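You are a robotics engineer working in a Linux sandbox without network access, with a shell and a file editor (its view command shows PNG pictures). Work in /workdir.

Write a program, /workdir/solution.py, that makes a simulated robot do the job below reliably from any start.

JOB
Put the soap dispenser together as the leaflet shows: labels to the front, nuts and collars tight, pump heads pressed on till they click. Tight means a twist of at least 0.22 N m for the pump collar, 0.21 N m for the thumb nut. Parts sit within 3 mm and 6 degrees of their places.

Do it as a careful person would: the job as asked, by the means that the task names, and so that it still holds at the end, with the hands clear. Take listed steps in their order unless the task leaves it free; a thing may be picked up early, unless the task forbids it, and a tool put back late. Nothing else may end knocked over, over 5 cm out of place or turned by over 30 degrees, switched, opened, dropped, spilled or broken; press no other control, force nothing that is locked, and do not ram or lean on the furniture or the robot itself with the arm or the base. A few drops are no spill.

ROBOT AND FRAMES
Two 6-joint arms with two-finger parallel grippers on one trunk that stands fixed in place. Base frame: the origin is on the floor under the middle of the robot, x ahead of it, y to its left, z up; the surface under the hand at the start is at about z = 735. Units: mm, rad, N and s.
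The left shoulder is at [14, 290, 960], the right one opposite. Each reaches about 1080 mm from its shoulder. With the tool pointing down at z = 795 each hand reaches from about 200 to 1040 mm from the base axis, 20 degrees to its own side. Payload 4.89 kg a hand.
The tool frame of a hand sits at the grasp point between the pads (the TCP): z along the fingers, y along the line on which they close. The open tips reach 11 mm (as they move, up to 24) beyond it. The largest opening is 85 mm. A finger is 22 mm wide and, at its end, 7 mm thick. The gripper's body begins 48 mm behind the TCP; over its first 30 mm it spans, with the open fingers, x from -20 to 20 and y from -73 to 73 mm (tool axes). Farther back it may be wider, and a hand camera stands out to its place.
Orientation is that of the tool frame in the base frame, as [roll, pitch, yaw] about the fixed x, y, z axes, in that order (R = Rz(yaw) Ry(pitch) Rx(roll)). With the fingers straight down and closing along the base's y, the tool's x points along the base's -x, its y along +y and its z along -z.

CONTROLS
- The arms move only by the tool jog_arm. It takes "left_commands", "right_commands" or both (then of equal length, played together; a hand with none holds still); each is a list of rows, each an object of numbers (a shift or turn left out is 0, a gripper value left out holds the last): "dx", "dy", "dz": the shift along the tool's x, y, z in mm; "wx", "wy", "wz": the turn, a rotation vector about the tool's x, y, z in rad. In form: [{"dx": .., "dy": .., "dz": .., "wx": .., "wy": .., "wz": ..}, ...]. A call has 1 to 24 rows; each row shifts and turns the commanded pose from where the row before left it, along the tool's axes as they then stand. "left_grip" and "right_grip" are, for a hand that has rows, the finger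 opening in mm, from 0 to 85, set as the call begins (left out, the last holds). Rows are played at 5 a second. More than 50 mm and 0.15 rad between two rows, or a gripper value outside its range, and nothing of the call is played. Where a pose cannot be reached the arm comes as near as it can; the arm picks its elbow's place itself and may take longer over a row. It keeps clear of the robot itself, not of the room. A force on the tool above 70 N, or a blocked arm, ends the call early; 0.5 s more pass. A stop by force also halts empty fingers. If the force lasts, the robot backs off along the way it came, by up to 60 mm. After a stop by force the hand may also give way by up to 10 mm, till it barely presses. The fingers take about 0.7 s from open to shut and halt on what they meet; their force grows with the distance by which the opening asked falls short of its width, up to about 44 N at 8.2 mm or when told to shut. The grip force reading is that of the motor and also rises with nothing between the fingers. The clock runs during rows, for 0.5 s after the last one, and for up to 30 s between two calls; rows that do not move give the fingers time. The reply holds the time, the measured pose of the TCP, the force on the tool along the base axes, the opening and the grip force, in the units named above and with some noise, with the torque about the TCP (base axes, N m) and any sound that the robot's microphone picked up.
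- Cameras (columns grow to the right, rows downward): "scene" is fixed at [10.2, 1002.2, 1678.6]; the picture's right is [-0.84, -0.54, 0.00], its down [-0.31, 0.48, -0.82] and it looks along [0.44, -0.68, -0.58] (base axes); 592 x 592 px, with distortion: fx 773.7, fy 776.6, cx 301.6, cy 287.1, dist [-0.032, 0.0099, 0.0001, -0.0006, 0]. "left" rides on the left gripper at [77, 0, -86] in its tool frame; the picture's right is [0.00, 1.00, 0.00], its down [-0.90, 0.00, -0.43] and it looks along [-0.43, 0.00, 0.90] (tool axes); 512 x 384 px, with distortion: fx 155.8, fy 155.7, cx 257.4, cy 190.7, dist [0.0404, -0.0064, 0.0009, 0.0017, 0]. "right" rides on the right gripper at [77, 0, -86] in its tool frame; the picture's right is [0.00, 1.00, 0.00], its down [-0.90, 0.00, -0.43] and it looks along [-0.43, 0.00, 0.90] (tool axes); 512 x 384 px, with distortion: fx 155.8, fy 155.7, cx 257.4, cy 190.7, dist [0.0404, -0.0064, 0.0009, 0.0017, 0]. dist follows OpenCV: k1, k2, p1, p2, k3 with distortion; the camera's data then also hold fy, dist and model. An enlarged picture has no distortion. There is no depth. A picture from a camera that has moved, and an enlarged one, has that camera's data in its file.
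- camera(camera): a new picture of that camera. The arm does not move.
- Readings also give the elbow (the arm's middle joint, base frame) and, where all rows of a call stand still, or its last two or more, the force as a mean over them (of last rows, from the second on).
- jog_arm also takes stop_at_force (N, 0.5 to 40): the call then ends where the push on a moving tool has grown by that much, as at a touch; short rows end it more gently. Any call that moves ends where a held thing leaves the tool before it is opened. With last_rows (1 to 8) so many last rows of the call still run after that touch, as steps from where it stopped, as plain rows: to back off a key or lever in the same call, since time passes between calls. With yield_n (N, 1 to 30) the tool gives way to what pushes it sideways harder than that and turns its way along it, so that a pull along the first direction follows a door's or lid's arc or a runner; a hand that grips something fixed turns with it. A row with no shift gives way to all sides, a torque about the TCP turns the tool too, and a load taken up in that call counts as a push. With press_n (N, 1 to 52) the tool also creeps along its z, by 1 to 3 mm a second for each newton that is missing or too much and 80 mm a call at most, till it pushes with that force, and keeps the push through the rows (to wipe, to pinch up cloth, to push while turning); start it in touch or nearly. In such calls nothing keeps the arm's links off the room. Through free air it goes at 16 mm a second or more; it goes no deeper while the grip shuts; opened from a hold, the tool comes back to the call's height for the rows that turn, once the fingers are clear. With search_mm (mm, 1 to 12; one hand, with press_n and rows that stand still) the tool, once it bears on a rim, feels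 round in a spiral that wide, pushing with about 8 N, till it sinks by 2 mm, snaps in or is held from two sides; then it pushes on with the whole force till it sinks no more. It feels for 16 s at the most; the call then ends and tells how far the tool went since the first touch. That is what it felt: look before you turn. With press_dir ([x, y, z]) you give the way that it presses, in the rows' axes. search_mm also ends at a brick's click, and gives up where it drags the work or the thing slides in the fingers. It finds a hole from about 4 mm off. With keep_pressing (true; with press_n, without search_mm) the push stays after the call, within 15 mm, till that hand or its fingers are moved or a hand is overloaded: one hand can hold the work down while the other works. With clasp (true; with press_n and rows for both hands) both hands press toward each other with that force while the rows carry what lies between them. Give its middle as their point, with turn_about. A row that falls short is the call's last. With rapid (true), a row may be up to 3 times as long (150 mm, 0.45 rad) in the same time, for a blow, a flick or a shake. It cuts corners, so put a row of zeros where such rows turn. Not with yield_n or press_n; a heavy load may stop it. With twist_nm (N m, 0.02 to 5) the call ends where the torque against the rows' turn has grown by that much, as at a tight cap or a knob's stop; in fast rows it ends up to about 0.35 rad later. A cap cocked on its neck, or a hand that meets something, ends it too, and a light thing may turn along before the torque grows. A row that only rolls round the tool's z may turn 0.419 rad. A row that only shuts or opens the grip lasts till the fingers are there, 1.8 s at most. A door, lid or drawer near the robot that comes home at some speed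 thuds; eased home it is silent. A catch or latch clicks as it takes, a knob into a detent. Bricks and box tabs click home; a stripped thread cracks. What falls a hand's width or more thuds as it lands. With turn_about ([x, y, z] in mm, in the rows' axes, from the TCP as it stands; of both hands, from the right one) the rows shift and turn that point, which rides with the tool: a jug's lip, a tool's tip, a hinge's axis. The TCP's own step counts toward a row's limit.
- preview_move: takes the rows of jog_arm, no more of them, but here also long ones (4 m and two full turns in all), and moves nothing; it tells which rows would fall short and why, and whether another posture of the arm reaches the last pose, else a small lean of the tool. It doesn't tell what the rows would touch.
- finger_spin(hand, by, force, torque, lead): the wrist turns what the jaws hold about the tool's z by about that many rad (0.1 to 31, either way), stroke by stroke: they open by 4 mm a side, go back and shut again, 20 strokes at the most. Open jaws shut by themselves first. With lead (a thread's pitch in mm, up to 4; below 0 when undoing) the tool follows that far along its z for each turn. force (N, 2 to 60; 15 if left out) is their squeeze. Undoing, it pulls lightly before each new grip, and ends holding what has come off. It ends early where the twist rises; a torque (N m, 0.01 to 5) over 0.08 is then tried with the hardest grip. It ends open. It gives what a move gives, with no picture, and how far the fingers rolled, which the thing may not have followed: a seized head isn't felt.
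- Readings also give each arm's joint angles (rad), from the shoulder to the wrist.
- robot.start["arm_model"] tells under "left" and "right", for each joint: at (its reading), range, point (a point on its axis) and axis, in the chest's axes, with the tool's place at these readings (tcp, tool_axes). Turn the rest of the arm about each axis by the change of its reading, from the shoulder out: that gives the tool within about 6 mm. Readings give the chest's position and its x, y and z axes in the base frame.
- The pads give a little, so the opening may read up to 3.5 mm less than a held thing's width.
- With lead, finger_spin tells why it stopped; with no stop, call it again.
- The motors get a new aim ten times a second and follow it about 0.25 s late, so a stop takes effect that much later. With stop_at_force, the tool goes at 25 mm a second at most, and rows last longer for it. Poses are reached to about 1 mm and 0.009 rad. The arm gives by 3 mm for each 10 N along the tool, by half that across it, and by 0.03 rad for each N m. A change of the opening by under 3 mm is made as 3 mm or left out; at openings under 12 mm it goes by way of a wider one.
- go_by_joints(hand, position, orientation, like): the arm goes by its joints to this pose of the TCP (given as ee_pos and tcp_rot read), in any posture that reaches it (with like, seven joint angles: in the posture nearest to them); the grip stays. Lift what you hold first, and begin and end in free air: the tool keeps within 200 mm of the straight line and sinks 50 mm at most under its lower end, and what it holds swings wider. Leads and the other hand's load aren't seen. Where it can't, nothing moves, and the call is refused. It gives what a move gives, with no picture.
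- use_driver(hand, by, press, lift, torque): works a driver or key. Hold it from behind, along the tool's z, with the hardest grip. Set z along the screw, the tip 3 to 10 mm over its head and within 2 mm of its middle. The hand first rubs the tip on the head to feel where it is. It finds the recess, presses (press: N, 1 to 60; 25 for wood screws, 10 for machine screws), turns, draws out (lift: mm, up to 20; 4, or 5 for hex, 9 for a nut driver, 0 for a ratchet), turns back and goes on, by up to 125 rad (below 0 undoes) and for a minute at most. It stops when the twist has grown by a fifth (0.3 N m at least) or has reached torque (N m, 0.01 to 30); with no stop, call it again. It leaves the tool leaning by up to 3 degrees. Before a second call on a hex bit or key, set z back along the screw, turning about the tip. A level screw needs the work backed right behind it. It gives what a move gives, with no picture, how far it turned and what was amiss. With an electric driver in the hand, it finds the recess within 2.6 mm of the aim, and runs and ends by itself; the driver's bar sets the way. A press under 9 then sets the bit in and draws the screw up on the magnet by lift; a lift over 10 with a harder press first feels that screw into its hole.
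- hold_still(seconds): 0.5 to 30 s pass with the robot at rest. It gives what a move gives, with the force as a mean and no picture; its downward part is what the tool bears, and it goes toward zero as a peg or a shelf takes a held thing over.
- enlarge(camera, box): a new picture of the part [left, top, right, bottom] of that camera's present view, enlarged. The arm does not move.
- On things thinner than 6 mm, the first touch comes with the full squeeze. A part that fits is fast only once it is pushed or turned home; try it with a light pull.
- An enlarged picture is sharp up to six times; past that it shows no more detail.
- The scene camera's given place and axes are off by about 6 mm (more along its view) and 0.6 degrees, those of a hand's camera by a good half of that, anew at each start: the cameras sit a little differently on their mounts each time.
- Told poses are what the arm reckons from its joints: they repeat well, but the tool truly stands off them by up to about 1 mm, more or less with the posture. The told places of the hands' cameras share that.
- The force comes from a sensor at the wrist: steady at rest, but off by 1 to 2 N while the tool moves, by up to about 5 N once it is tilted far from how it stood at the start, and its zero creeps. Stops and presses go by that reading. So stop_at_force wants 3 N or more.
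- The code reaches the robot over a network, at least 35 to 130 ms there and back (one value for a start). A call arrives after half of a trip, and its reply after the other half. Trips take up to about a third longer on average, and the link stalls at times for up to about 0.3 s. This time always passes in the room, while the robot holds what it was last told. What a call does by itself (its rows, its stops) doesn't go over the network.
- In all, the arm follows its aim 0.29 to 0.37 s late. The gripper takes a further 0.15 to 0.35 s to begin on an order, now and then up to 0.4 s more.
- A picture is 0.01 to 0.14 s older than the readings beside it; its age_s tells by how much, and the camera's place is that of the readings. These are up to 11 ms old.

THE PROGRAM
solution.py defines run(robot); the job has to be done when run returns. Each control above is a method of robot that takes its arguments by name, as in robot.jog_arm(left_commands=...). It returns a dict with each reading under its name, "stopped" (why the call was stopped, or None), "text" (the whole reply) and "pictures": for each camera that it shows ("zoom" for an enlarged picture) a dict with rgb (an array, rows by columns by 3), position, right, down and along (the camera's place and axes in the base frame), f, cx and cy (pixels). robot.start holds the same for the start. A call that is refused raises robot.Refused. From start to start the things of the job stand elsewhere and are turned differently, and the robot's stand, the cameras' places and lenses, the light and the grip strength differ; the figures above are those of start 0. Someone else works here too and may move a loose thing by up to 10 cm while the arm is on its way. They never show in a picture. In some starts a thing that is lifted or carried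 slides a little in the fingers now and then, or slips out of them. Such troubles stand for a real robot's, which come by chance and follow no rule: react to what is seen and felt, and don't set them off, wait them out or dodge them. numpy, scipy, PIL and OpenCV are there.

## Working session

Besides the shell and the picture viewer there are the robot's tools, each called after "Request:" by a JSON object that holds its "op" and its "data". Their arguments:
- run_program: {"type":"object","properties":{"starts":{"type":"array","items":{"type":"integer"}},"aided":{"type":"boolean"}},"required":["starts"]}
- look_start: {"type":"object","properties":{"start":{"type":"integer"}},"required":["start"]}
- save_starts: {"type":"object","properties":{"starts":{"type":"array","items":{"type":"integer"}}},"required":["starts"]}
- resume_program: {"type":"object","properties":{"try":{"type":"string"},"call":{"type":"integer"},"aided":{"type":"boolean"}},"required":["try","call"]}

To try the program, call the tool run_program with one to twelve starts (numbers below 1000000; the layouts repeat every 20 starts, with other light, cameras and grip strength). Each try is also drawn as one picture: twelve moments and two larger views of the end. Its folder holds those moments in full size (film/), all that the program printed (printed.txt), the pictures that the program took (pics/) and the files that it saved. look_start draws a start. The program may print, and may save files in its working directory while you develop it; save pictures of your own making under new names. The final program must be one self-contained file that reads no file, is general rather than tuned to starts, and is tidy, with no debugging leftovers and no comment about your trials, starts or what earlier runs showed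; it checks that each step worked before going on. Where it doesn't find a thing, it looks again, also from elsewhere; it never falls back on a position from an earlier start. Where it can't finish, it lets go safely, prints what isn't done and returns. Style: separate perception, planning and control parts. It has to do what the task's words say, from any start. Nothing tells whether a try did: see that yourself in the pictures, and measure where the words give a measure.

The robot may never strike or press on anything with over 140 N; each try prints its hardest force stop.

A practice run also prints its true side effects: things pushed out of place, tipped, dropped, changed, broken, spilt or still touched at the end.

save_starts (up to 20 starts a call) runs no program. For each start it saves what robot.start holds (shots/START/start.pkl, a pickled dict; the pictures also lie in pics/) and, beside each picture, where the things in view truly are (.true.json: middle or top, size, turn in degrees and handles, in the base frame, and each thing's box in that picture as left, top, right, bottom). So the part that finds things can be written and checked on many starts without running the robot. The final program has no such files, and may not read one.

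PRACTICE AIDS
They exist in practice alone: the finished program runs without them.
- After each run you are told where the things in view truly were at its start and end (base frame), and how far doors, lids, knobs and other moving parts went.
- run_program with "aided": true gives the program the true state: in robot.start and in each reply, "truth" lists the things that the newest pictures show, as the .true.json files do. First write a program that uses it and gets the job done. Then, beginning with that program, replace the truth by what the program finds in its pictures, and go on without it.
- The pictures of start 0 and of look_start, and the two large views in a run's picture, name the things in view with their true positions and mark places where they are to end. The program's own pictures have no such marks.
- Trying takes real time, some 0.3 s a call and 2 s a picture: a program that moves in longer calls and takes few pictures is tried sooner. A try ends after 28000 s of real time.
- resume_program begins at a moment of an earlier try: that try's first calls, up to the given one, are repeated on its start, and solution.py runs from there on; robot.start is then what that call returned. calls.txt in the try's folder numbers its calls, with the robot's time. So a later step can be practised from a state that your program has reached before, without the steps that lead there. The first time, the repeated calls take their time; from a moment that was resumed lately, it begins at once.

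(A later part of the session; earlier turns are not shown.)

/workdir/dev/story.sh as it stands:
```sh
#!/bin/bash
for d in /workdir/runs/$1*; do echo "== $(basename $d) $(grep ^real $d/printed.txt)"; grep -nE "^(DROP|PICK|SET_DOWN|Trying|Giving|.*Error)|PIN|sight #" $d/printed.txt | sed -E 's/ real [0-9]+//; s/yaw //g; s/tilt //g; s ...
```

```bash
cd /workdir && for s in 135 119; do echo == $s; grep -v '^\.\.\.' runs/024_start$s/printed.txt | grep -v "adopt" | tail -n +22 | grep -vE "^ +[~^]+$|^  File|^    (return|try|self|r =)" | cut -c1-190; done; tail -12 runs/024_start125/printed.txt | head -10 | cut -c1-200; dev/story.sh 024_start130
```

```text
== 135
    #36 t84 r n14  p[578.0, 65.8, 852.2] F[0.4, -0.5, 0.5] Mz0.00 w85.1 g0  
    #38 t89 r n24  p[577.9, 65.9, 852.3] F[0.4, -0.3, 0.1] Mz-0.01 w85.1 g0  
    #39 t90 r n1  p[577.9, 65.9, 852.3] F[0.4, -0.4, 0.4] Mz0.00 w85.1 g0  
  calib [-0.56 -1.   -3.55] [-0.05  0.49  0.2 ] (575.5 71.0 757.0 yaw 87.6 tilt 0.0) [0.77, 0.86, 0.88, 0.9, 0.78, 0.82]
    #41 t94 r n12 {'grip': 85.0} p[596.9, -212.9, 1073.3] F[0.7, 0.3, 0.0] Mz0.01 w85.1 g0  
  near bench [1, 2] score 0.54 (577.2 70.2 747.0 yaw -92.7 tilt 0.0) moved [ 0.77 -0.53 -0.  ] 0.1 
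PICK #42 green name tag right w46 tilt 0 real 167
    #43 t127 r n9 {'grip': 58.0} p[553.6, -303.3, 835.3] F[0.9, -0.3, 0.7] Mz0.02 w58.3 g0  
  near name tag [3] score 0.82 (558.8 -303.7 747.0 yaw -92.5 tilt 0.0) moved [-0.19  0.05 -0.  ] 1.9 TRUE d[0.19 0.72 0.  ] yaw -93.0 tilt 0
    #45 t129 r n2  p[554.0, -302.9, 824.7] F[-0.1, -0.4, 0.5] Mz0.01 w58.3 g0  
    #46 t130 r n1  p[554.0, -302.9, 824.8] F[0.1, -0.5, 0.5] Mz0.01 w58.3 g0  
    #47 t132 r n9 {'force': 8} p[553.7, -303.6, 784.9] F[0.2, -0.1, 0.7] Mz0.01 w58.3 g0  
    #48 t134 r n1 {'grip': 36.0} p[553.7, -303.6, 785.0] F[0.0, -0.4, 1.0] Mz0.01 w46.0 g38  
    #49 t135 r n2  p[553.5, -303.3, 811.6] F[0.3, -0.4, -0.5] Mz-0.01 w46.0 g38  
MOUNT #49 ('name tag', (-78, -38.9, 12)) (686.3 143.5 759.0 yaw -92.5 tilt 0.0) real 189
DROP green name tag
    #52 t140 r n1 {'grip': 36} p[580.8, -207.6, 922.7] F[0.0, -1.0, 0.2] Mz0.01 w35.6 g0  
Trying again: the green name tag slipped out of the fingers.
PICK #52 orange name tag left w46 tilt 0 real 196
    #53 t144 r n19  p[333.2, -591.1, 1144.1] F[0.1, -0.1, 0.5] Mz-0.01 w35.6 g0 STOP the force on the tool passed its limit at 211 N (t 
Trying again: the right arm was stopped: stopped in row 17 (right hand): the force on the tool passed its limit at 211 N (the readings are from after the stop); the commanded pose is now the
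PICK #53 purple name tag right w46 tilt 0 real 198
Trying again: there is no free way for the arm.
SEARCH #53 green name tag real 198
Trying again: there is no free way for the arm.
PICK #53 orange name tag left w46 tilt 0 real 199
Trying again: there is no free way for the arm.
PICK #53 purple name tag right w46 tilt 0 real 199
Trying again: there is no free way for the arm.
SEARCH #53 green name tag real 199
Trying again: there is no free way for the arm.
PICK #53 orange name tag left w46 tilt 0 real 200
Trying again: there is no free way for the arm.
PICK #53 purple name tag right w46 tilt 0 real 200
Trying again: there is no free way for the arm.
SEARCH #53 green name tag real 200
Trying again: there is no free way for the arm.
PICK #53 orange name tag left w46 tilt 0 real 201
Trying again: there is no free way for the arm.
PICK #53 purple name tag right w46 tilt 0 real 201
Trying again: there is no free way for the arm.
SEARCH #53 green name tag real 202
Trying again: there is no free way for the arm.
PICK #53 orange name tag left w46 tilt 0 real 202
Trying again: there is no free way for the arm.
PICK #53 purple name tag right w46 tilt 0 real 202
Trying again: there is no free way for the arm.
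SEARCH #53 green name tag real 202
Trying again: there is no free way for the arm.
PICK #53 orange name tag left w46 tilt 0 real 203
Trying again: there is no free way for the arm.
PICK #53 purple name tag right w46 tilt 0 real 203
Trying again: there is no free way for the arm.
SEARCH #53 green name tag real 203
Trying again: there is no free way for the arm.
PICK #53 orange name tag left w46 tilt 0 real 203
Trying again: there is no free way for the arm.
Giving up: a step keeps going wrong.
    #54 t150 l n1  p[329.9, 344.4, 1080.1] F[0.1, -0.2, 0.3] Mz0.00 w85.1 g0  
    #55 t150 l n1  p[329.9, 344.4, 1080.1] F[0.0, -0.1, 0.6] Mz0.00 w85.1 g0  
Not done: the left name tag.
Not done: the middle name tag.
Not done: the right name tag.
Not done: the left bottle.
Not done: the middle bottle.
Not done: the right bottle.
Not done: the middle lock bar.
Not done: the left thumb nut.
Not done: the right thumb nut.
Not done: the left dip pump.
Not done: the middle dip pump.
Not done: the right dip pump.
Not done: the left pump collar.
Not done: the middle pump collar.
Not done: the right pump collar.
Not done: the left pump head.
Not done: the middle pump head.
Not done: the right pump head.
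real 207
== 119
    #36 t80 r n14  p[627.6, 83.9, 851.7] F[0.4, 0.2, 0.7] Mz-0.01 w85.2 g0  
    #38 t86 r n24  p[627.7, 84.0, 852.2] F[0.2, 0.3, 0.1] Mz0.01 w85.2 g0  
    #39 t86 r n1  p[627.7, 84.0, 852.2] F[0.5, 0.0, 0.2] Mz0.00 w85.2 g0  
  calib [ 0.81 -0.56 -5.63] [-0.03 -0.24 -0.13] (624.4 83.8 757.0 yaw 87.0 tilt 0.0) [0.8, 0.86, 0.9, 0.9, 0.8, 0.85]
    #41 t90 r n12 {'grip': 85.0} p[643.6, -199.4, 1073.2] F[0.2, 1.2, 0.7] Mz-0.01 w85.2 g0  
  near bench [1, 2] score 0.56 (625.3 83.4 747.0 yaw -93.0 tilt 0.0) moved [ 0.81 -0.89 -0.  ] 0.1 
PICK #42 green name tag right w46 tilt 0 real 169
    #43 t123 r n9 {'grip': 58.0} p[600.3, -289.8, 834.4] F[0.3, -0.4, 0.7] Mz-0.01 w58.0 g0  
  near name tag [3] score 0.81 (604.6 -290.9 747.0 yaw -92.9 tilt 0.0) moved [-0.25 -0.55 -0.  ] 1.8 TRUE d[0.36 0.9  0.  ] yaw -93.0 tilt 0
    #45 t125 r n2  p[599.9, -290.5, 824.9] F[0.1, -0.1, 0.9] Mz0.00 w58.4 g0  
    #46 t126 r n1  p[599.7, -290.6, 824.1] F[0.1, 0.1, 0.7] Mz0.00 w58.4 g0  
    #47 t128 r n8 {'force': 8} p[600.1, -290.3, 784.6] F[-0.4, 0.1, 1.1] Mz0.00 w58.4 g0  
    #48 t129 r n1 {'grip': 36.0} p[600.2, -290.4, 784.8] F[-0.7, -0.1, 1.5] Mz0.00 w46.0 g36  
    #49 t130 r n2  p[600.2, -290.5, 811.5] F[-0.3, -0.2, 0.1] Mz-0.02 w46.0 g37  
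MOUNT #49 ('name tag', (-78, -38.9, 12)) (734.9 156.7 759.0 yaw -92.9 tilt 0.0) real 191
DROP green name tag
    #52 t134 r n1 {'grip': 36} p[599.8, -290.6, 921.9] F[0.4, 0.0, 0.6] Mz-0.01 w35.6 g0  
Trying again: the green name tag slipped out of the fingers.
PICK #52 orange name tag left w46 tilt 0 real 197
    #53 t137 r n19  p[350.4, -592.7, 1144.0] F[-0.6, 3.5, 1.2] Mz-0.05 w35.6 g0 STOP the force on the tool passed its limit at 111 N (t 
Trying again: the right arm was stopped: stopped in row 15 (right hand): the force on the tool passed its limit at 111 N (the readings are from after the stop); the commanded pose is now the
PICK #53 purple name tag right w46 tilt 0 real 199
Trying again: there is no free way for the arm.
SEARCH #53 green name tag real 199
Trying again: there is no free way for the arm.
PICK #53 orange name tag left w46 tilt 0 real 199
Trying again: there is no free way for the arm.
PICK #53 purple name tag right w46 tilt 0 real 200
Trying again: there is no free way for the arm.
SEARCH #53 green name tag real 200
Trying again: there is no free way for the arm.
PICK #53 orange name tag left w46 tilt 0 real 201
Trying again: there is no free way for the arm.
PICK #53 purple name tag right w46 tilt 0 real 201
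Trying again: there is no free way for the arm.
SEARCH #53 green name tag real 202
Trying again: there is no free way for the arm.
PICK #53 orange name tag left w46 tilt 0 real 202
Trying again: there is no free way for the arm.
PICK #53 purple name tag right w46 tilt 0 real 203
Trying again: there is no free way for the arm.
SEARCH #53 green name tag real 203
Trying again: there is no free way for the arm.
PICK #53 orange name tag left w46 tilt 0 real 203
Trying again: there is no free way for the arm.
PICK #53 purple name tag right w46 tilt 0 real 203
Trying again: there is no free way for the arm.
SEARCH #53 green name tag real 204
Trying again: there is no free way for the arm.
PICK #53 orange name tag left w46 tilt 0 real 204
Trying again: there is no free way for the arm.
PICK #53 purple name tag right w46 tilt 0 real 204
Trying again: there is no free way for the arm.
SEARCH #53 green name tag real 204
Trying again: there is no free way for the arm.
PICK #53 orange name tag left w46 tilt 0 real 205
Trying again: there is no free way for the arm.
Giving up: a step keeps going wrong.
    #54 t142 l n1  p[330.1, 344.8, 1080.1] F[0.9, 0.7, -0.2] Mz-0.01 w85.2 g0  
    #55 t143 l n1  p[330.1, 344.8, 1080.1] F[1.1, 0.5, -0.3] Mz-0.02 w85.2 g0  
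Not done: the left name tag.
Not done: the middle name tag.
Not done: the right name tag.
Not done: the left bottle.
Not done: the middle bottle.
Not done: the right bottle.
Not done: the middle lock bar.
Not done: the left thumb nut.
Not done: the right thumb nut.
Not done: the left dip pump.
Not done: the middle dip pump.
Not done: the right dip pump.
Not done: the left pump collar.
Not done: the middle pump collar.
Not done: the right pump collar.
Not done: the left pump head.
Not done: the middle pump head.
Not done: the right pump head.
real 208
Not done: the right thumb nut.
Not done: the left dip pump.
Not done: the middle dip pump.
Not done: the right dip pump.
Not done: the left pump collar.
Not done: the middle pump collar.
Not done: the right pump collar.
Not done: the left pump head.
Not done: the middle pump head.
Not done: the right pump head.
== 024_start130 real 920
46:PICK #42 green name tag right w46 0
55:DROP green name tag
58:PICK #52 orange name tag right w46 0
61:> right arm fell short of its goal.
62:PICK #53 purple name tag right w46 0
71:DROP purple name tag
77:> right arm fell short of its goal.
78:PICK #64 orange name tag right w46 0
87:DROP orange name tag
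93:> right arm fell short of its goal.
99:  sight #82 green name tag [(0.17, 560, -130, 749), (0.17, 560, -130, 749), (0.04, 590, -148, 749), (0.0, 510, -237, 764)] [6, 7, 8] [([576.0, -130.0, 764.0], 0), ([510.0, -237.0, 764.0], 1), ([514.0, -303.0
104:  sight #88 green name tag [(0.0, 511, -236, 764), (0.0, 507, -311, 764), (0.0, 504, -386, 764), (0.0, 630, 62, 776)] [9, 10] [([576.0, -130.0, 764.0], 0), ([510.0, -237.0, 764.0], 1), ([514.0, -303.0, 768.
107:  sight #92 green name tag [(0.0, 511, -236, 764), (0.0, 507, -311, 764), (0.0, 504, -386, 764), (0.0, 630, 62, 776)] [11, 12] [([576.0, -130.0, 764.0], 0), ([510.0, -237.0, 764.0], 1), ([514.0, -303.0, 768
110:  sight #96 green name tag [(0.0, 511, -236, 764), (0.0, 507, -311, 764), (0.0, 504, -386, 764), (0.0, 629, 59, 776)] [13, 14] [([576.0, -130.0, 764.0], 0), ([510.0, -237.0, 764.0], 1), ([514.0, -303.0, 768
113:  sight #100 green name tag [(0.1, 736, 212, 749), (0.1, 736, 212, 749), (0.03, 739, 180, 749), (0.02, 739, 180, 749)] [15, 16] [([576.0, -130.0, 764.0], 0), ([510.0, -237.0, 764.0], 1), ([514.0, -303.0, 76
117:  sight #105 green name tag [(0.0, 514, -238, 764), (0.0, 506, -312, 764), (0.0, 504, -389, 764), (0.0, 630, 59, 776)] [17, 18] [([576.0, -130.0, 764.0], 0), ([510.0, -237.0, 764.0], 1), ([514.0, -303.0, 76
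120:  sight #109 green name tag [(0.06, 720, 233, 749), (0.06, 720, 233, 749), (0.02, 745, 231, 750), (0.0, 510, -232, 764)] [19, 20] [([576.0, -130.0, 764.0], 0), ([510.0, -237.0, 764.0], 1), ([514.0, -303.0, 
123:  sight #113 green name tag [(0.0, 512, -236, 764), (0.0, 507, -314, 764), (0.0, 507, -390, 764), (0.0, 630, 62, 776)] [21, 22] [([576.0, -130.0, 764.0], 0), ([510.0, -237.0, 764.0], 1), ([514.0, -303.0, 76
126:  sight #117 green name tag [(0.0, 510, -238, 764), (0.0, 506, -312, 764), (0.0, 502, -389, 764), (0.0, 632, 68, 776)] [23, 24] [([576.0, -130.0, 764.0], 0), ([510.0, -237.0, 764.0], 1), ([514.0, -303.0, 76
129:  sight #121 green name tag [(0.0, 513, -232, 764), (0.0, 507, -317, 764), (0.0, 499, -388, 764), (0.0, 630, 62, 776)] [25, 26] [([576.0, -130.0, 764.0], 0), ([510.0, -237.0, 764.0], 1), ([514.0, -303.0, 76
132:  sight #125 green name tag [(0.0, 509, -236, 764), (0.0, 505, -310, 764), (0.0, 504, -386, 764), (0.0, 630, 62, 776)] [27, 28] [([576.0, -130.0, 764.0], 0), ([510.0, -237.0, 764.0], 1), ([514.0, -303.0, 76
133:Giving up (harness goes on): a name tag is nowhere to be seen
139:  sight #132 orange name tag [(0.77, 510, -237, 764), (0.13, 500, -234, 749), (0.02, 522, -241, 749), (0.01, 522, -233, 749)] [29, 30, 31] [([576.0, -130.0, 764.0], 0), ([510.0, -237.0, 764.0], 1), ([514.0,
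144:  PIN #139 orange name tag True from 0.77 (509 -236 747 -93 0) to 0.86 (510 -237 747 -93 0) [32, 33, 34] TRUE d[0.02 0.09 0.  ] -94 1 cpu 8
145:PICK #139 orange name tag right w46 0
169:  sight #164 purple name tag [(0.14, 509, -300, 757), (0.14, 509, -300, 757), (0.11, 512, -306, 749), (0.11, 512, -306, 749)] [40, 41, 42] [([576.0, -130.0, 764.0], 0), ([627.0, -16.0, 776.0], 0), ([514.0, 
173:  sight #169 purple name tag [(0.1, 554, 416, 738), (0.06, 545, 419, 737), (0.0, 511, -236, 764), (0.0, 507, -311, 764)] [43, 44] [([576.0, -130.0, 764.0], 0), ([627.0, -16.0, 776.0], 0), ([514.0, -303.0, 7
176:  sight #173 purple name tag [(0.29, 515, 424, 738), (0.29, 515, 424, 738), (0.07, 536, 425, 737), (0.07, 536, 424, 738)] [45, 46] [([576.0, -130.0, 764.0], 0), ([627.0, -16.0, 776.0], 0), ([514.0, -303.0, 
179:  sight #177 purple name tag [(0.01, 520, 422, 738), (0.01, 520, 422, 738), (0.0, 511, -236, 764), (0.0, 507, -311, 764)] [47, 48] [([576.0, -130.0, 764.0], 0), ([627.0, -16.0, 776.0], 0), ([514.0, -303.0, 
182:  sight #181 purple name tag [(0.12, 555, 455, 738), (0.07, 562, 457, 738), (0.07, 562, 457, 738), (0.0, 511, -236, 764)] [49, 50] [([576.0, -130.0, 764.0], 0), ([627.0, -16.0, 776.0], 0), ([514.0, -303.0, 
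186:  sight #186 purple name tag [(0.0, 511, -242, 764), (0.0, 502, -388, 764), (0.0, 627, 63, 776), (0.0, 623, -93, 776)] [51, 52] [([576.0, -130.0, 764.0], 0), ([627.0, -16.0, 776.0], 0), ([514.0, -303.0, 768
189:  sight #190 purple name tag [(0.16, 507, -314, 764), (0.0, 504, -386, 764), (0.0, 632, 62, 776), (0.0, 625, -94, 776)] [53, 54] [([576.0, -130.0, 764.0], 0), ([627.0, -16.0, 776.0], 0), ([514.0, -303.0, 76
192:  sight #194 purple name tag [(0.37, 532, -303, 750), (0.37, 532, -303, 750), (0.29, 531, -309, 750), (0.18, 521, -302, 750)] [55, 56] [([576.0, -130.0, 764.0], 0), ([627.0, -16.0, 776.0], 0), ([514.0, -303
195:  sight #198 purple name tag [(0.36, 501, -315, 749), (0.36, 501, -315, 749), (0.34, 502, -306, 750), (0.34, 502, -306, 750)] [57, 58] [([576.0, -130.0, 764.0], 0), ([627.0, -16.0, 776.0], 0), ([514.0, -303
198:  sight #202 purple name tag [(0.0, 514, -239, 764), (0.0, 505, -381, 764), (0.0, 629, 62, 776), (0.0, 623, -94, 776)] [59, 60] [([576.0, -130.0, 764.0], 0), ([627.0, -16.0, 776.0], 0), ([514.0, -303.0, 768
201:  sight #206 purple name tag [(0.08, 516, -313, 749), (0.08, 516, -313, 749), (0.07, 505, -310, 764), (0.01, 526, -308, 749)] [61, 62] [([576.0, -130.0, 764.0], 0), ([627.0, -16.0, 776.0], 0), ([514.0, -303
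205:  PIN #212 purple name tag False from 0.37 (548 -306 749 80 90) to 0.10 (538 -304 760 82 102) [63, 64, 65] TRUE d[-8.24 -1.   11.45] -98 26 cpu 8
210:  PIN #219 purple name tag False from 0.36 (484 -313 749 -96 90) to 0.12 (482 -296 749 -97 90) [66, 67, 68] TRUE d[15.12 -4.32 18 ] -98 26 cpu 8
216:  PIN #227 purple name tag False from 0.29 (526 435 737 134 90) to 0.00 (510 -236 747 -92 0) [69, 70, 71] TRUE d[  3.45 -66.55   4.  ] -98 26 cpu 10
217:Giving up (harness goes on): a name tag is nowhere to be seen
218:PICK #227 green bottle left w24 0
227:DROP green bottle
232:> left arm fell short of its goal.
235:PICK #240 purple bottle left w24 0
244:DROP purple bottle
250:> left arm fell short of its goal.
253:PICK #253 orange bottle left w24 0
278:  sight #279 purple bottle [(0.71, 399, 406, 762), (0.45, 419, 386, 762), (0.27, 427, 379, 802), (0.27, 427, 379, 802)] [81, 82, 83] [([675.0, 218.0, 813.0], 0), ([665.0, -18.0, 825.0], 0), ([400.0, 405.0, 
283:  PIN #286 purple bottle True from 0.71 (446 359 762 -134 90) to 0.83 (447 359 762 -134 90) [84, 85, 86] TRUE d[ 0.54 -0.29 -0.  ] -44 90 cpu 11
284:PICK #286 purple bottle left w54 90
293:SET_DOWN #294 (458 246 762 -60 90)
304:PICK #304 purple bottle left w54 45
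312:SET_DOWN #311 (401 198 735 -30 0)
325:PICK #323 purple bottle left w24 0
349:  sight #348 green bottle [(0.63, 675, 218, 813), (0.35, 678, 218, 813), (0.08, 722, 238, 774), (0.07, 718, 193, 774)] [99, 100, 101] [([675.0, 218.0, 813.0], 0), ([665.0, -18.0, 825.0], 0), ([662.0, -96.0,
354:  PIN #355 green bottle True from 0.63 (674 218 747 -4 0) to 0.69 (674 218 747 -5 0) [102, 103, 104] TRUE d[ 0.33 -0.13 -0 ] -5 0 cpu 11
357:PICK #357 green bottle left w24 0
377:PICK #376 lock bar right w40 0
387:DROP lock bar
393:> right arm fell short of its goal.
```

```bash
cd /workdir && ls && wc -l src/* dev/* && cat src/10_geometry.py src/20_kit.py
```

```text
dev
pics
runs
shots
solution.py
src
src_018
start0
viz
     277 src/10_geometry.py
     228 src/20_kit.py
     331 src/30_vision.py
     214 src/40_world.py
     279 src/50_planning.py
     128 src/60_arm.py
     165 src/70_scout.py
     341 src/80_job.py
       1 dev/M5.pkl
      44 dev/base.py
       9 dev/build.py
      38 dev/cal.pkl
      36 dev/data.py
      18 dev/exp_common.py
   95993 dev/faces.pkl
      19 dev/faces.py
      13 dev/ims.py
      27 dev/leaf.py
      17 dev/lib.py
      10 dev/meas1.py
      16 dev/meas2.py
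      24 dev/meas3.py
      29 dev/meas4.py
      10 dev/meas5.py
      25 dev/meas6.py
      12 dev/mont.py
      12 dev/montage.py
      15 dev/st1.py
      13 dev/st2.py
       2 dev/story.sh
       8 dev/sub.py
       2 dev/sum.sh
       4 dev/t1.py
      28 dev/t2.py
      13 dev/t3.py
      22 dev/t4.py
      24 dev/t5.py
      16 dev/t6.py
      25 dev/t7.py
     131 dev/trace.py
      66 dev/vcore.py
      21 dev/w1.pkl
      11 dev/w2.pkl
   98717 total
"""Puts the soap dispenser together as its leaflet shows."""

import copy
import itertools
import re
from collections import deque
from contextlib import suppress
from dataclasses import dataclass
from functools import cached_property, lru_cache
from typing import NamedTuple

import cv2
import numpy as np
from scipy.spatial.transform import Rotation

# =============================================================================
# Geometry: poses are 4x4 matrices; lengths are in mm, angles in rad
# =============================================================================

X, Y, Z = AXES = np.eye(3)
DEG = np.pi / 180


def shift(x, y=None, z=None):
    pose = np.eye(4)
    pose[:3, 3] = x if y is None else (x, y, z)
    return pose


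def turn(vector):
    pose = np.eye(4)
    pose[:3, :3] = cv2.Rodrigues(np.asarray(vector, float))[0]
    return pose


def turn_of(pose):
    return Rotation.from_matrix(pose[:3, :3]).as_rotvec()


def inverse(pose):
    return np.linalg.inv(pose)


def origin(pose):
    return pose[:3, 3].copy()


def placed(pose, point):
    """The same orientation at another point."""
    return shift(np.asarray(point) - origin(pose)) @ pose


def raised(pose, height):
    return shift(height * Z) @ pose


def turned(pose, vector, pivot):
    """The pose turned about a point."""
    return shift(pivot) @ turn(vector) @ shift(-pivot) @ pose


def apply(pose, points):
    return np.asarray(points, float) @ pose[:3, :3].T + pose[:3, 3]


def length(vectors):
    return np.linalg.norm(vectors, axis=-1)


def unit(vectors):
    return vectors / np.maximum(length(vectors), 1e-9)[..., None]


def dot(a, b):
    return (a * b).sum(-1)


def angle_between(a, b):
    return float(np.arctan2(length(np.cross(a, b)), np.dot(a, b)))


def swing(a, b):
    """The shortest turn that takes direction a to direction b."""
    axis = np.cross(a, b)
    if length(axis) < 1e-6:
        axis = np.cross(a, X if abs(a[0]) < 0.9 else Y)
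    return turn(unit(axis) * angle_between(a, b))


def between(a, b, share):
    """The pose at that share of the straight way from a to b."""
    return placed(a @ turn(share * turn_of(inverse(a) @ b)), origin(a) + share * (origin(b) - origin(a)))


def gap(a, b):
    """Distance and angle between two poses."""
    return float(length(origin(a) - origin(b))), float(length(turn_of(inverse(a) @ b)))


def spaced(size, spacing):
    """Evenly spread stations along a stretch that is centred on zero."""
    count = max(1, int(size / spacing + 0.437))
    return ((np.arange(count) + 0.5) / count - 0.5) * size


def lattice(reach, step, axes=(X, Y)):
    """Offsets on a square grid, out to that distance in the plane of two axes."""
    line = np.arange(-int(reach / step), int(reach / step) + 1) * step
    cells = np.stack(np.meshgrid(line, line), -1).reshape(-1, 2)
    return cells[length(cells) <= reach] @ np.array(axes)


def ball(steps):
    """The points of a cubic grid within the unit ball, that many steps to its radius."""
    cells = np.array(list(itertools.product(np.arange(-steps, steps + 1) / steps, repeat=3)))
    return cells[length(cells) <= 1]


def edge_rows(points, tangents, first, second, fillet=0.0, side=0.0):
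    """Edge samples: point, tangent, normals of the two faces, fillet radius, side (of a rod's flank)."""
    count = len(points)
    vectors = [np.broadcast_to(v, (count, 3)) for v in (points, tangents, first, second)]
    return np.column_stack(vectors + [np.full(count, fillet), np.full(count, side)])


def moved_rows(pose, rows):
    rows = rows.copy()
    rows[:, :12] = (rows[:, :12].reshape(-1, 3) @ pose[:3, :3].T).reshape(-1, 12)
    rows[:, :3] += origin(pose)
    return rows


def circle_rows(centre, radius, facing, spacing, hole=False, fillet=0.0):
    """The rim of a disc, or of a hole, whose flat face looks along +z (facing 1) or -z (-1)."""
    angles = spaced(2 * np.pi, min(spacing / radius, 0.4))
    radial = np.column_stack([np.cos(angles), np.sin(angles), 0 * angles])
    face = facing * Z
    return edge_rows(centre + radius * radial, np.cross(Z, radial), face, face if hole else radial, fillet)


def slab(start, step, half):
    """Where rays enter and leave the stretch -half..half."""
    step = np.where(np.abs(step) < 1e-9, 1e-9, step)
    a, b = (-half - start) / step, (half - start) / step
    return np.minimum(a, b), np.maximum(a, b)


class Box:
    def __init__(self, centre, size, fillet=0.0, lean=(0, 0, 0)):
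        self.frame = shift(centre) @ turn(lean)
        self.half = np.asarray(size, float) / 2
        self.fillet = fillet

    def edges(self, spacing):
        rows = []
        for (along, u, v), su, sv in itertools.product(((X, Y, Z), (Y, Z, X), (Z, X, Y)), (-1, 1), (-1, 1)):
            stations = spaced(2 * (self.half @ along - self.fillet), spacing)
            points = np.outer(stations, along) + (su * u + sv * v) * self.half
            rows.append(edge_rows(points, along, su * u, sv * v, self.fillet))
        return np.vstack(rows)

    def span(self, start, step, grown):
        enter, leave = slab(start, step, self.half + grown - 0.3 * self.fillet)
        return enter.max(-1), leave.min(-1)


class Rod:
    def __init__(self, a, b, radius, fillet=0.0, rims=(-1, 1)):
        a, b = np.asarray(a, float), np.asarray(b, float)
        self.frame = shift((a + b) / 2) @ swing(Z, unit(b - a))
        self.half = np.array([radius, radius, length(b - a) / 2])
        self.fillet, self.rims = fillet, rims

    def edges(self, spacing):
        radius, _, half = self.half
        axis = np.outer(spaced(2 * (half - self.fillet), spacing), Z)
        flanks = [edge_rows(axis, Z, 0, 0, radius, side) for side in (-1, 1)]
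        rims = [circle_rows(end * half * Z, radius, end, spacing, fillet=self.fillet) for end in self.rims]
        return np.vstack(flanks + rims)

    def span(self, start, step, grown):
        radius, _, half = self.half + grown - 0.3 * self.fillet
        enter, leave = slab(start[:, 2], step[:, 2], half)
        pace = dot(step[:, :2], step[:, :2]) + 1e-12
        nearest = -dot(start[:, :2], step[:, :2]) / pace
        room = nearest ** 2 - (dot(start[:, :2], start[:, :2]) - radius ** 2) / pace
        reach = np.where(room > 0, np.sqrt(np.abs(room)), -1.0)
        return np.maximum(enter, nearest - reach), np.minimum(leave, nearest + reach)


def disc(radius, low, high, x=0.0, y=0.0, **options):
    return Rod((x, y, low), (x, y, high), radius, **options)


class Shape:
    """A rigid body made of boxes and rods, with further edges (marks) such as the rims of holes."""

    def __init__(self, solids, spacing=4.0, marks=()):
        self.solids, self.spacing, self.marks = solids, spacing, list(marks)

    def joined(self, other, pose):
        """This shape with another one fixed to it at that pose."""
        added = [copy.copy(solid) for solid in other.solids]
        for solid in added:
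            solid.frame = pose @ solid.frame
        return Shape(self.solids + added, self.spacing, self.marks + [moved_rows(pose, m) for m in other.marks])

    @cached_property
    def rows(self):
        return np.vstack([moved_rows(s.frame, s.edges(self.spacing)) for s in self.solids] + self.marks)

    @property
    def points(self):
        return self.rows[:, :3]

    @cached_property
    def middle(self):
        return (self.points.min(0) + self.points.max(0)) / 2

    @cached_property
    def radius(self):
        return float(length(self.points - self.middle).max())

    def hides(self, points, eye, grown=-0.15):
        """Which of the points this shape covers, as seen from the eye."""
        hidden = np.zeros(len(points), bool)
        for solid in self.solids:
            axes = solid.frame[:3, :3]
            enter, leave = solid.span((points - solid.frame[:3, 3]) @ axes, (eye - points) @ axes, grown)
            hidden |= (enter < leave) & (leave > 0) & (enter < 1)
        return hidden

    def tops(self, points):
        """The points on the upper sides of the solids that lie straight under those points."""
        found = []
        for solid in self.solids:
            axes = solid.frame[:3, :3]
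            enter, leave = solid.span((points - solid.frame[:3, 3]) @ axes, np.tile(-axes[2], (len(points), 1)), 0)
            found.append((points - np.outer(enter, Z))[(enter < leave) & (enter > 0)])
        return np.vstack(found)

    @cached_property
    def stacked(self):
        """For all solids at once: the changes into their frames, half sizes, fillets, and which are rods."""
        backs = np.float32([inverse(solid.frame)[:3] for solid in self.solids]).transpose(1, 0, 2)
        halves = np.float32([solid.half for solid in self.solids]).T[..., None]
        fillets = np.float32([[solid.fillet] for solid in self.solids])
        return backs, halves, fillets, np.array([isinstance(solid, Rod) for solid in self.solids])

    def distance(self, points):
        """From each point to the surface; below zero inside."""
        backs, halves, fillets, rods = self.stacked
        flat, distances = np.float32(points).reshape(-1, 3), [np.zeros(0)]
        for start in range(0, len(flat), 600):
            local = np.abs(backs[..., :3] @ flat[start:start + 600].T + backs[..., 3:])
            local[0, rods], local[1, rods] = np.sqrt(local[0, rods] ** 2 + local[1, rods] ** 2), 0
            beyond = local - (halves - fillets)
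            outside = np.sqrt((np.maximum(beyond, 0) ** 2).sum(0))
            distances.append((outside + np.minimum(beyond.max(0), 0) - fillets).min(0))
        return np.concatenate(distances).reshape(np.shape(points)[:-1])

    def contours(self, eye):
        """Edge samples as seen from the eye: points, outward directions and whether each is in sight."""
        points, tangents, first, second = (self.rows[:, i:i + 3] for i in (0, 3, 6, 9))
        fillet, side = self.rows[:, 12], self.rows[:, 13]
        core = points - fillet[:, None] * (first + second)
        sight = eye - core
        across = unit(np.cross(tangents, sight))
        across *= np.where(side != 0, side, np.where(dot(across, first + second) < 0, -1, 1))[:, None]
        bulge = fillet / np.maximum(length(np.cross(tangents, sight)), 1e-6)
        toward = unit(sight - dot(sight, tangents)[:, None] * tangents)
        outward = across * np.sqrt(np.maximum(1 - bulge ** 2, 0))[:, None] + toward * bulge[:, None]
        points = core + fillet[:, None] * outward
        front = dot(sight, first) > fillet, dot(sight, second) > fillet
        shown = np.where(side != 0, bulge < 0.9, np.where(fillet > 0, front[0] ^ front[1], front[0] | front[1]))
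        shown[shown] = ~self.hides(points[shown], eye)
        return points, outward, shown
# =============================================================================
# The kit: what the parts look like, how they may be held and where they belong.
# A part's frame has its origin under the part, z up and -y to the front.
# =============================================================================

TABLE = 735.0
BOARD = TABLE + 12
TABLE_FRONT = 400  # nothing is set down nearer to the robot
SLACK = 12         # by how much the open fingers are wider than a part
DOWN = turn(np.pi * Y)
COLUMNS = (-78, 0, 78)
POSTS = (-135, 135)
STORES = (225, 300, 375)
COLOURS = ("green", "orange", "purple")
ALL_ROUND = tuple(range(0, 360, 15))
SQUARE = (0, 90, 180, 270)
LEANS = (0, -15, 15, -30, 30, -45, 45)


def fingertip(opening):
    """How far the fingertips reach beyond the tool's origin."""
    return np.sqrt(57.15 ** 2 - (opening / 2 - 4.9) ** 2) - 32.7


class Grasp(NamedTuple):
    tool: np.ndarray  # in the part's frame
    width: float
    cost: float
    aside: float      # how far the closing fingers draw the part along the tool's y

    @property
    def opening(self):
        return self.width + 2 * abs(self.aside) + SLACK


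def grasps(width, tips, sides, tilts, advance=0.0, cost=0.0, aside=0.0, roll=0):
    """Grasps from several sides and tilts (degrees) whose fingers keep to the room they take when held straight."""
    found = []
    for side, tilt in itertools.product(np.radians(sides), np.radians(tilts)):
        sin, cos = np.sin(tilt), np.cos(tilt)
        corner = shift(-np.sign(sin) * (11 * (1 - abs(cos)) + advance), 0, np.sign(cos) * 11 * abs(sin))
        tool = shift(tips) @ turn(side * Z) @ corner @ turn(tilt * Y) @ DOWN @ shift(-fingertip(width) * Z)
        found.append(Grasp(tool @ turn(roll * DEG * Z) @ shift(aside * Y), width, cost + abs(aside) / 4, aside))
    return found


def wheel_grasps(diameter, height):
    """The ways to take a round part that stands upright, upside down or on its rim."""
    middle = (0, 0, height / 2 - 11)
    return (grasps(diameter, (0, 0, 2.5), ALL_ROUND, LEANS)
            + grasps(diameter, (0, 0, height - 2.5), ALL_ROUND, (-135, 135, 180))
            + grasps(diameter, middle, ALL_ROUND, (-90, 90), -4, 1)
            + grasps(height, middle, ALL_ROUND, (-90, 90), -4, 1, roll=90))


class Face(NamedTuple):
    """The print that tells which way round a part is."""
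    middle: tuple
    width: float
    height: float
    ink: int      # 1 if it is lighter than its ground, -1 if darker
    twins: tuple  # the turns that leave the part the same but for its print


@dataclass(frozen=True, eq=False)
class Kind:
    name: str
    shape: Shape
    grain: float = 1.6       # step in which its outline is looked for
    clear: float = 0.5       # score from which it counts as seen
    looks_alike: int = 1     # turns about z that leave its shape the same; 0 if it is round
    face: Face = None        # the print that marks its front
    ups: tuple = (Z,)        # own directions that point up in the ways it can rest
    nests: tuple = ()        # places on the bench that are made to hold it
    grasps: tuple = ()
    entry: float = 0.0       # height over its seat at which it begins to go in
    sits_on: str = ""        # the part that it is centred on, if not the stand
    peek: float = 0.0        # how far aside it has to be held for the seat to be seen past it
    fall: float = 0.0        # height over its seat at which the fingers have to let go
    push: float = 6.0        # N with which it is put in
    push_on: float = 0.0     # N with which it is pushed on once it is in, so that it holds by itself
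    proud: float = 0.0       # height over its seat at which it rests before it is fastened
    pitch: float = 0.0       # of its thread
    torque: float = 0.0      # N m that make it tight

    @property
    def lead(self):
        return self.pitch / (2 * np.pi)


def fixtures_shape():
    """The pump rack, tag holders, bar rests and pegs. The bench's origin lies on the board between the rests."""
    solids = [Box((300, 180, 120), (222, 40, 6))]
    solids += [Box((x, 180, 58), (16, 40, 117)) for x in (197, 403)]
    solids += [Box((x, 180, 3), (24, 76, 6)) for x in (197, 403)]
    solids += [Box((x, 0, 4), (54, 13, 8)) for x in STORES]
    solids += [Box((x, 0, 5), (8, 60, 10)) for x in (-110, 110)]
    solids += [disc(3.5, 0, 10, x, 95, rims=()) for x in STORES]
    return Shape(solids, 10)


def stand_shape():
    solids = [Box((0, -5, 6), (304, 94, 12), 1.0)]
    solids += [Box((x, 0, 27), (61.5, 61.5, 30)) for x in COLUMNS]
    solids += [Box((x, -38.8, 18), (53.6, 12.6, 12)) for x in COLUMNS]
    solids += [disc(7.5, 12, 117.5, x) for x in POSTS] + [disc(4, 117.5, 138, x, fillet=1) for x in POSTS]
    return Shape(solids, 5)


def hole(radius, height, x=0.0, facing=1):
    return circle_rows(np.array([x, 0, height]), radius, facing, 2.5, hole=True)


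TABLE_TOP = Shape([Box((0, 0, TABLE - 100), (4000, 4000, 200))])
FIXTURES = fixtures_shape()
SURROUNDINGS = Shape([  # the two walls, the leaflet and its easel, in the bench's frame
    Box((0, 545, 300), (3000, 200, 2000)), Box((760, 0, 300), (200, 3000, 2000)),
    Box((0, 299, 180), (424, 12, 304), lean=(-0.507, 0, 0)), Box((0, 338, 16), (524, 190, 56))], 200)

BENCH = Kind("bench", Shape([Box((0, 85, -6), (840, 280, 12)), *FIXTURES.solids], 10), grain=5, clear=0.33)
STAND = Kind("stand", stand_shape(), grain=4.5, clear=0.4)
TAG = Kind(
    "name tag", Shape([Box((0, 0, 17), (46, 5, 34))], 2),
    face=Face((0, -2.5, 23), 36, 12, 1, (np.eye(4), shift(34 * Z) @ DOWN)),
    ups=(-Y,), nests=tuple((x, 0, 0) for x in STORES), entry=12,
    grasps=grasps(46, (0, -5, 16), (90, 270), LEANS)
    + grasps(46, (0, 0, 9), (90, 270), (-45, -32, 32, 45), -9.5, 2)
    + grasps(46, (0, 0, 6), (90, 270), (-90, 90), -9.5, 2)
    + grasps(34, (0, 0, 6), (90, 270), (-90, 90), -9.5, 2, roll=90))
BOTTLE = Kind(
    "bottle", Shape([Box((0, 0, 52.5), (54, 54, 105), 4.8), disc(11.9, 105, 133, rims=(1,))], 3, [hole(9, 133)]),
    face=Face((0, -27, 72), 36, 38, -1, tuple(turn(yaw * Z) for yaw in np.radians(SQUARE))),
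    grain=3.5, clear=0.42, looks_alike=4, ups=(Z, Y), entry=30,
    grasps=grasps(24, (0, 0, 110), ALL_ROUND, LEANS) + grasps(54, (0, 0, 46), SQUARE, (-90, 90), 6)
    + grasps(54, (0, 0, 62), SQUARE, (-120, -55, -45, -35, 35, 45, 55, 120), 8))
BAR = Kind(
    "lock bar", Shape([Box((0, 0, 2.5), (300, 40, 5))], 5,
                      [hole(13.7, 5, x) for x in COLUMNS] + [hole(4.8, 5, x) for x in POSTS]),
    grain=4.5, looks_alike=2, nests=((0, 0, 10),), entry=27.5, peek=110, fall=6.5,
    grasps=[grasp for x, aside in ((0, 0), (-39, 0), (39, 0), (0, -15), (0, 15)) for tips, cost in ((-6, 0), (1, 6))
            for grasp in grasps(40, (x, 0, tips), (0, 180), (0,), cost=cost, aside=aside)])
NUT = Kind(
    "thumb nut", Shape([disc(8.7, 0, 4), disc(14, 4, 15.3, rims=(-1,)), disc(13.6, 15.3, 16, rims=(1,))], 2,
                       [hole(4.5, 16), hole(4.5, 0, facing=-1)]),
    looks_alike=0, ups=(Z, -Z, X), entry=15.5, proud=7.6, pitch=1.25, torque=0.21, grasps=wheel_grasps(28, 16))
COLLAR = Kind(
    "pump collar", Shape([disc(17, 0, 19.2, rims=(-1,)), disc(16.5, 19.2, 20, rims=(1,))], 2,
                         [hole(8, 20), hole(12.5, 0, facing=-1)]),
    looks_alike=0, ups=(Z, -Z, X), entry=34, sits_on="dip pump", proud=8.55, pitch=2.8, torque=0.22,
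    grasps=wheel_grasps(34, 20))
PUMP = Kind(
    "dip pump", Shape([disc(3, 0, 84, rims=(-1,)), disc(7.5, 88, 119, rims=()), disc(12, 119, 120.5),
                       disc(7, 120.5, 136), disc(4, 136, 154)], 2),
    clear=0.4, looks_alike=0, ups=((0.997, 0, 0.075),), nests=tuple((x, 180, 4) for x in STORES),
    entry=119, sits_on="bottle",
    grasps=grasps(14, (0, 0, 122.5), ALL_ROUND, LEANS, -1) + grasps(15, (0, 0, 92), ALL_ROUND, (-90, 90), -5, 1))
HEAD = Kind(
    "pump head", Shape([disc(13, 11.7, 23, fillet=1.5), disc(8.5, 0, 11.7, rims=(-1,)),
                        Rod((0, -12, 18.2), (0, -35.8, 18.2), 3.4, rims=()),
                        Rod((0, -35.8, 18.2), (0, -41, 11.4), 3.4, rims=(1,))], 2),
    ups=(Z, -Z, (0.909, 0.211, 0.359), (-0.909, 0.211, 0.359), -Y),
    entry=12, sits_on="dip pump", push=15, push_on=21, proud=5,
    grasps=grasps(26, (0, 0, 6), [side + off for side in (90, 270) for off in (-20, 20, -30, 30)], LEANS)
    + grasps(26, (0, 0, 6), (90, 270), LEANS, cost=2)
    + grasps(26, (0, 0, 2), (30, 150), (45,), -7.5, 3) + grasps(26, (0, 0, 2), (210, 330), (-45,), -7.5, 3)
    + grasps(26, (0, 0, 21), [side + off for side in (90, 270) for off in (0, -25, 25)], (-135, 135, -125, 125, 180))
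    + grasps(23, (0, 0, 0.5), ALL_ROUND, (-90, 90), -10, 2, roll=90))


def mountable(kind, poses):
    """Whether a part that rests like that can go straight to its seat, without being stood upright first."""
    return (poses[..., 2, 2] > 0.9) | (kind is TAG)


def equivalents(kind, pose):
    """The poses in which a part is as good as in that one."""
    count = 1 if kind.face else kind.looks_alike or len(ALL_ROUND)
    return np.array([pose @ turn(2 * np.pi * index / count * Z) for index in range(count)])


def aligned(kind, goal, pose):
    """The equivalent of the goal that takes the least turn from that pose."""
    offset = inverse(goal) @ pose
    yaw = np.arctan2(offset[1, 0] - offset[0, 1], offset[0, 0] + offset[1, 1])
    if kind.looks_alike:
        period = 2 * np.pi / (1 if kind.face else kind.looks_alike)
        yaw = period * round(yaw / period)
    return goal @ turn(yaw * Z)


class Seat(NamedTuple):
    kind: Kind
    tint: str
    place: tuple  # in the stand's frame


LEAFLET = (
    [Seat(TAG, tint, (x, -38.9, 12)) for tint, x in zip(COLOURS, COLUMNS)],
    [Seat(BOTTLE, tint, (x, 0, 12)) for tint, x in zip(COLOURS, COLUMNS)],
    [Seat(BAR, "", (0, 0, 117.7))],
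    [Seat(NUT, "brass", (x, 0, 122.7)) for x in POSTS],
    [Seat(PUMP, "", (x, 0, 26.5)) for x in COLUMNS],
    [Seat(COLLAR, "grey", (x, 0, 131)) for x in COLUMNS],
    [Seat(HEAD, "black", (x, 0, 169)) for x in COLUMNS],
)
SEATS = [seat for step in LEAFLET for seat in step]


@lru_cache
def hand_shape(opening):
    """The hand as far as it blocks its own camera's view."""
    tip, half = fingertip(opening), opening / 2
    pads = [Box((0, side * (half + 6.5), tip - 20), (24, 15, 43)) for side in (-1, 1)]
    links = [Box((0, side * (half + 25), tip - 65), (42, 54, 66)) for side in (-1, 1)]
    return Shape(pads + links + [Box((0, 0, -70), (44, 90, 70))])


@lru_cache
def hand_balls(opening):
    """Points and balls (x, y, z, radius) that cover the hand."""
    tip, half = fingertip(opening), opening / 2
    profile = ((0, 0), (7, 0), (13.5, 4), (13.5, 12), (13.5, 22), (13.5, 32), (0, 8), (0, 16), (0, 24))
    balls = [(x, half + out, tip - up, 0) for x in np.linspace(-11, 11, 5) for out, up in profile]
    balls += [(x, y, z, 15) for x in (-6, 6) for y, z in np.linspace((half + 14, tip - 44), (52, -68), 4)]
    balls += [(0, 22, -72, 23), (-42, 11, -86, 14), (-42, 11, -103, 14)]
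    balls += [(x, -y, z, radius) for x, y, z, radius in balls]
    balls += [(0, 0, -72, 23), (84, 0, -91, 23), (60, 0, -103, 14)] + [(0, 0, z, 45) for z in range(-112, -290, -35)]
    return np.array(balls)
```

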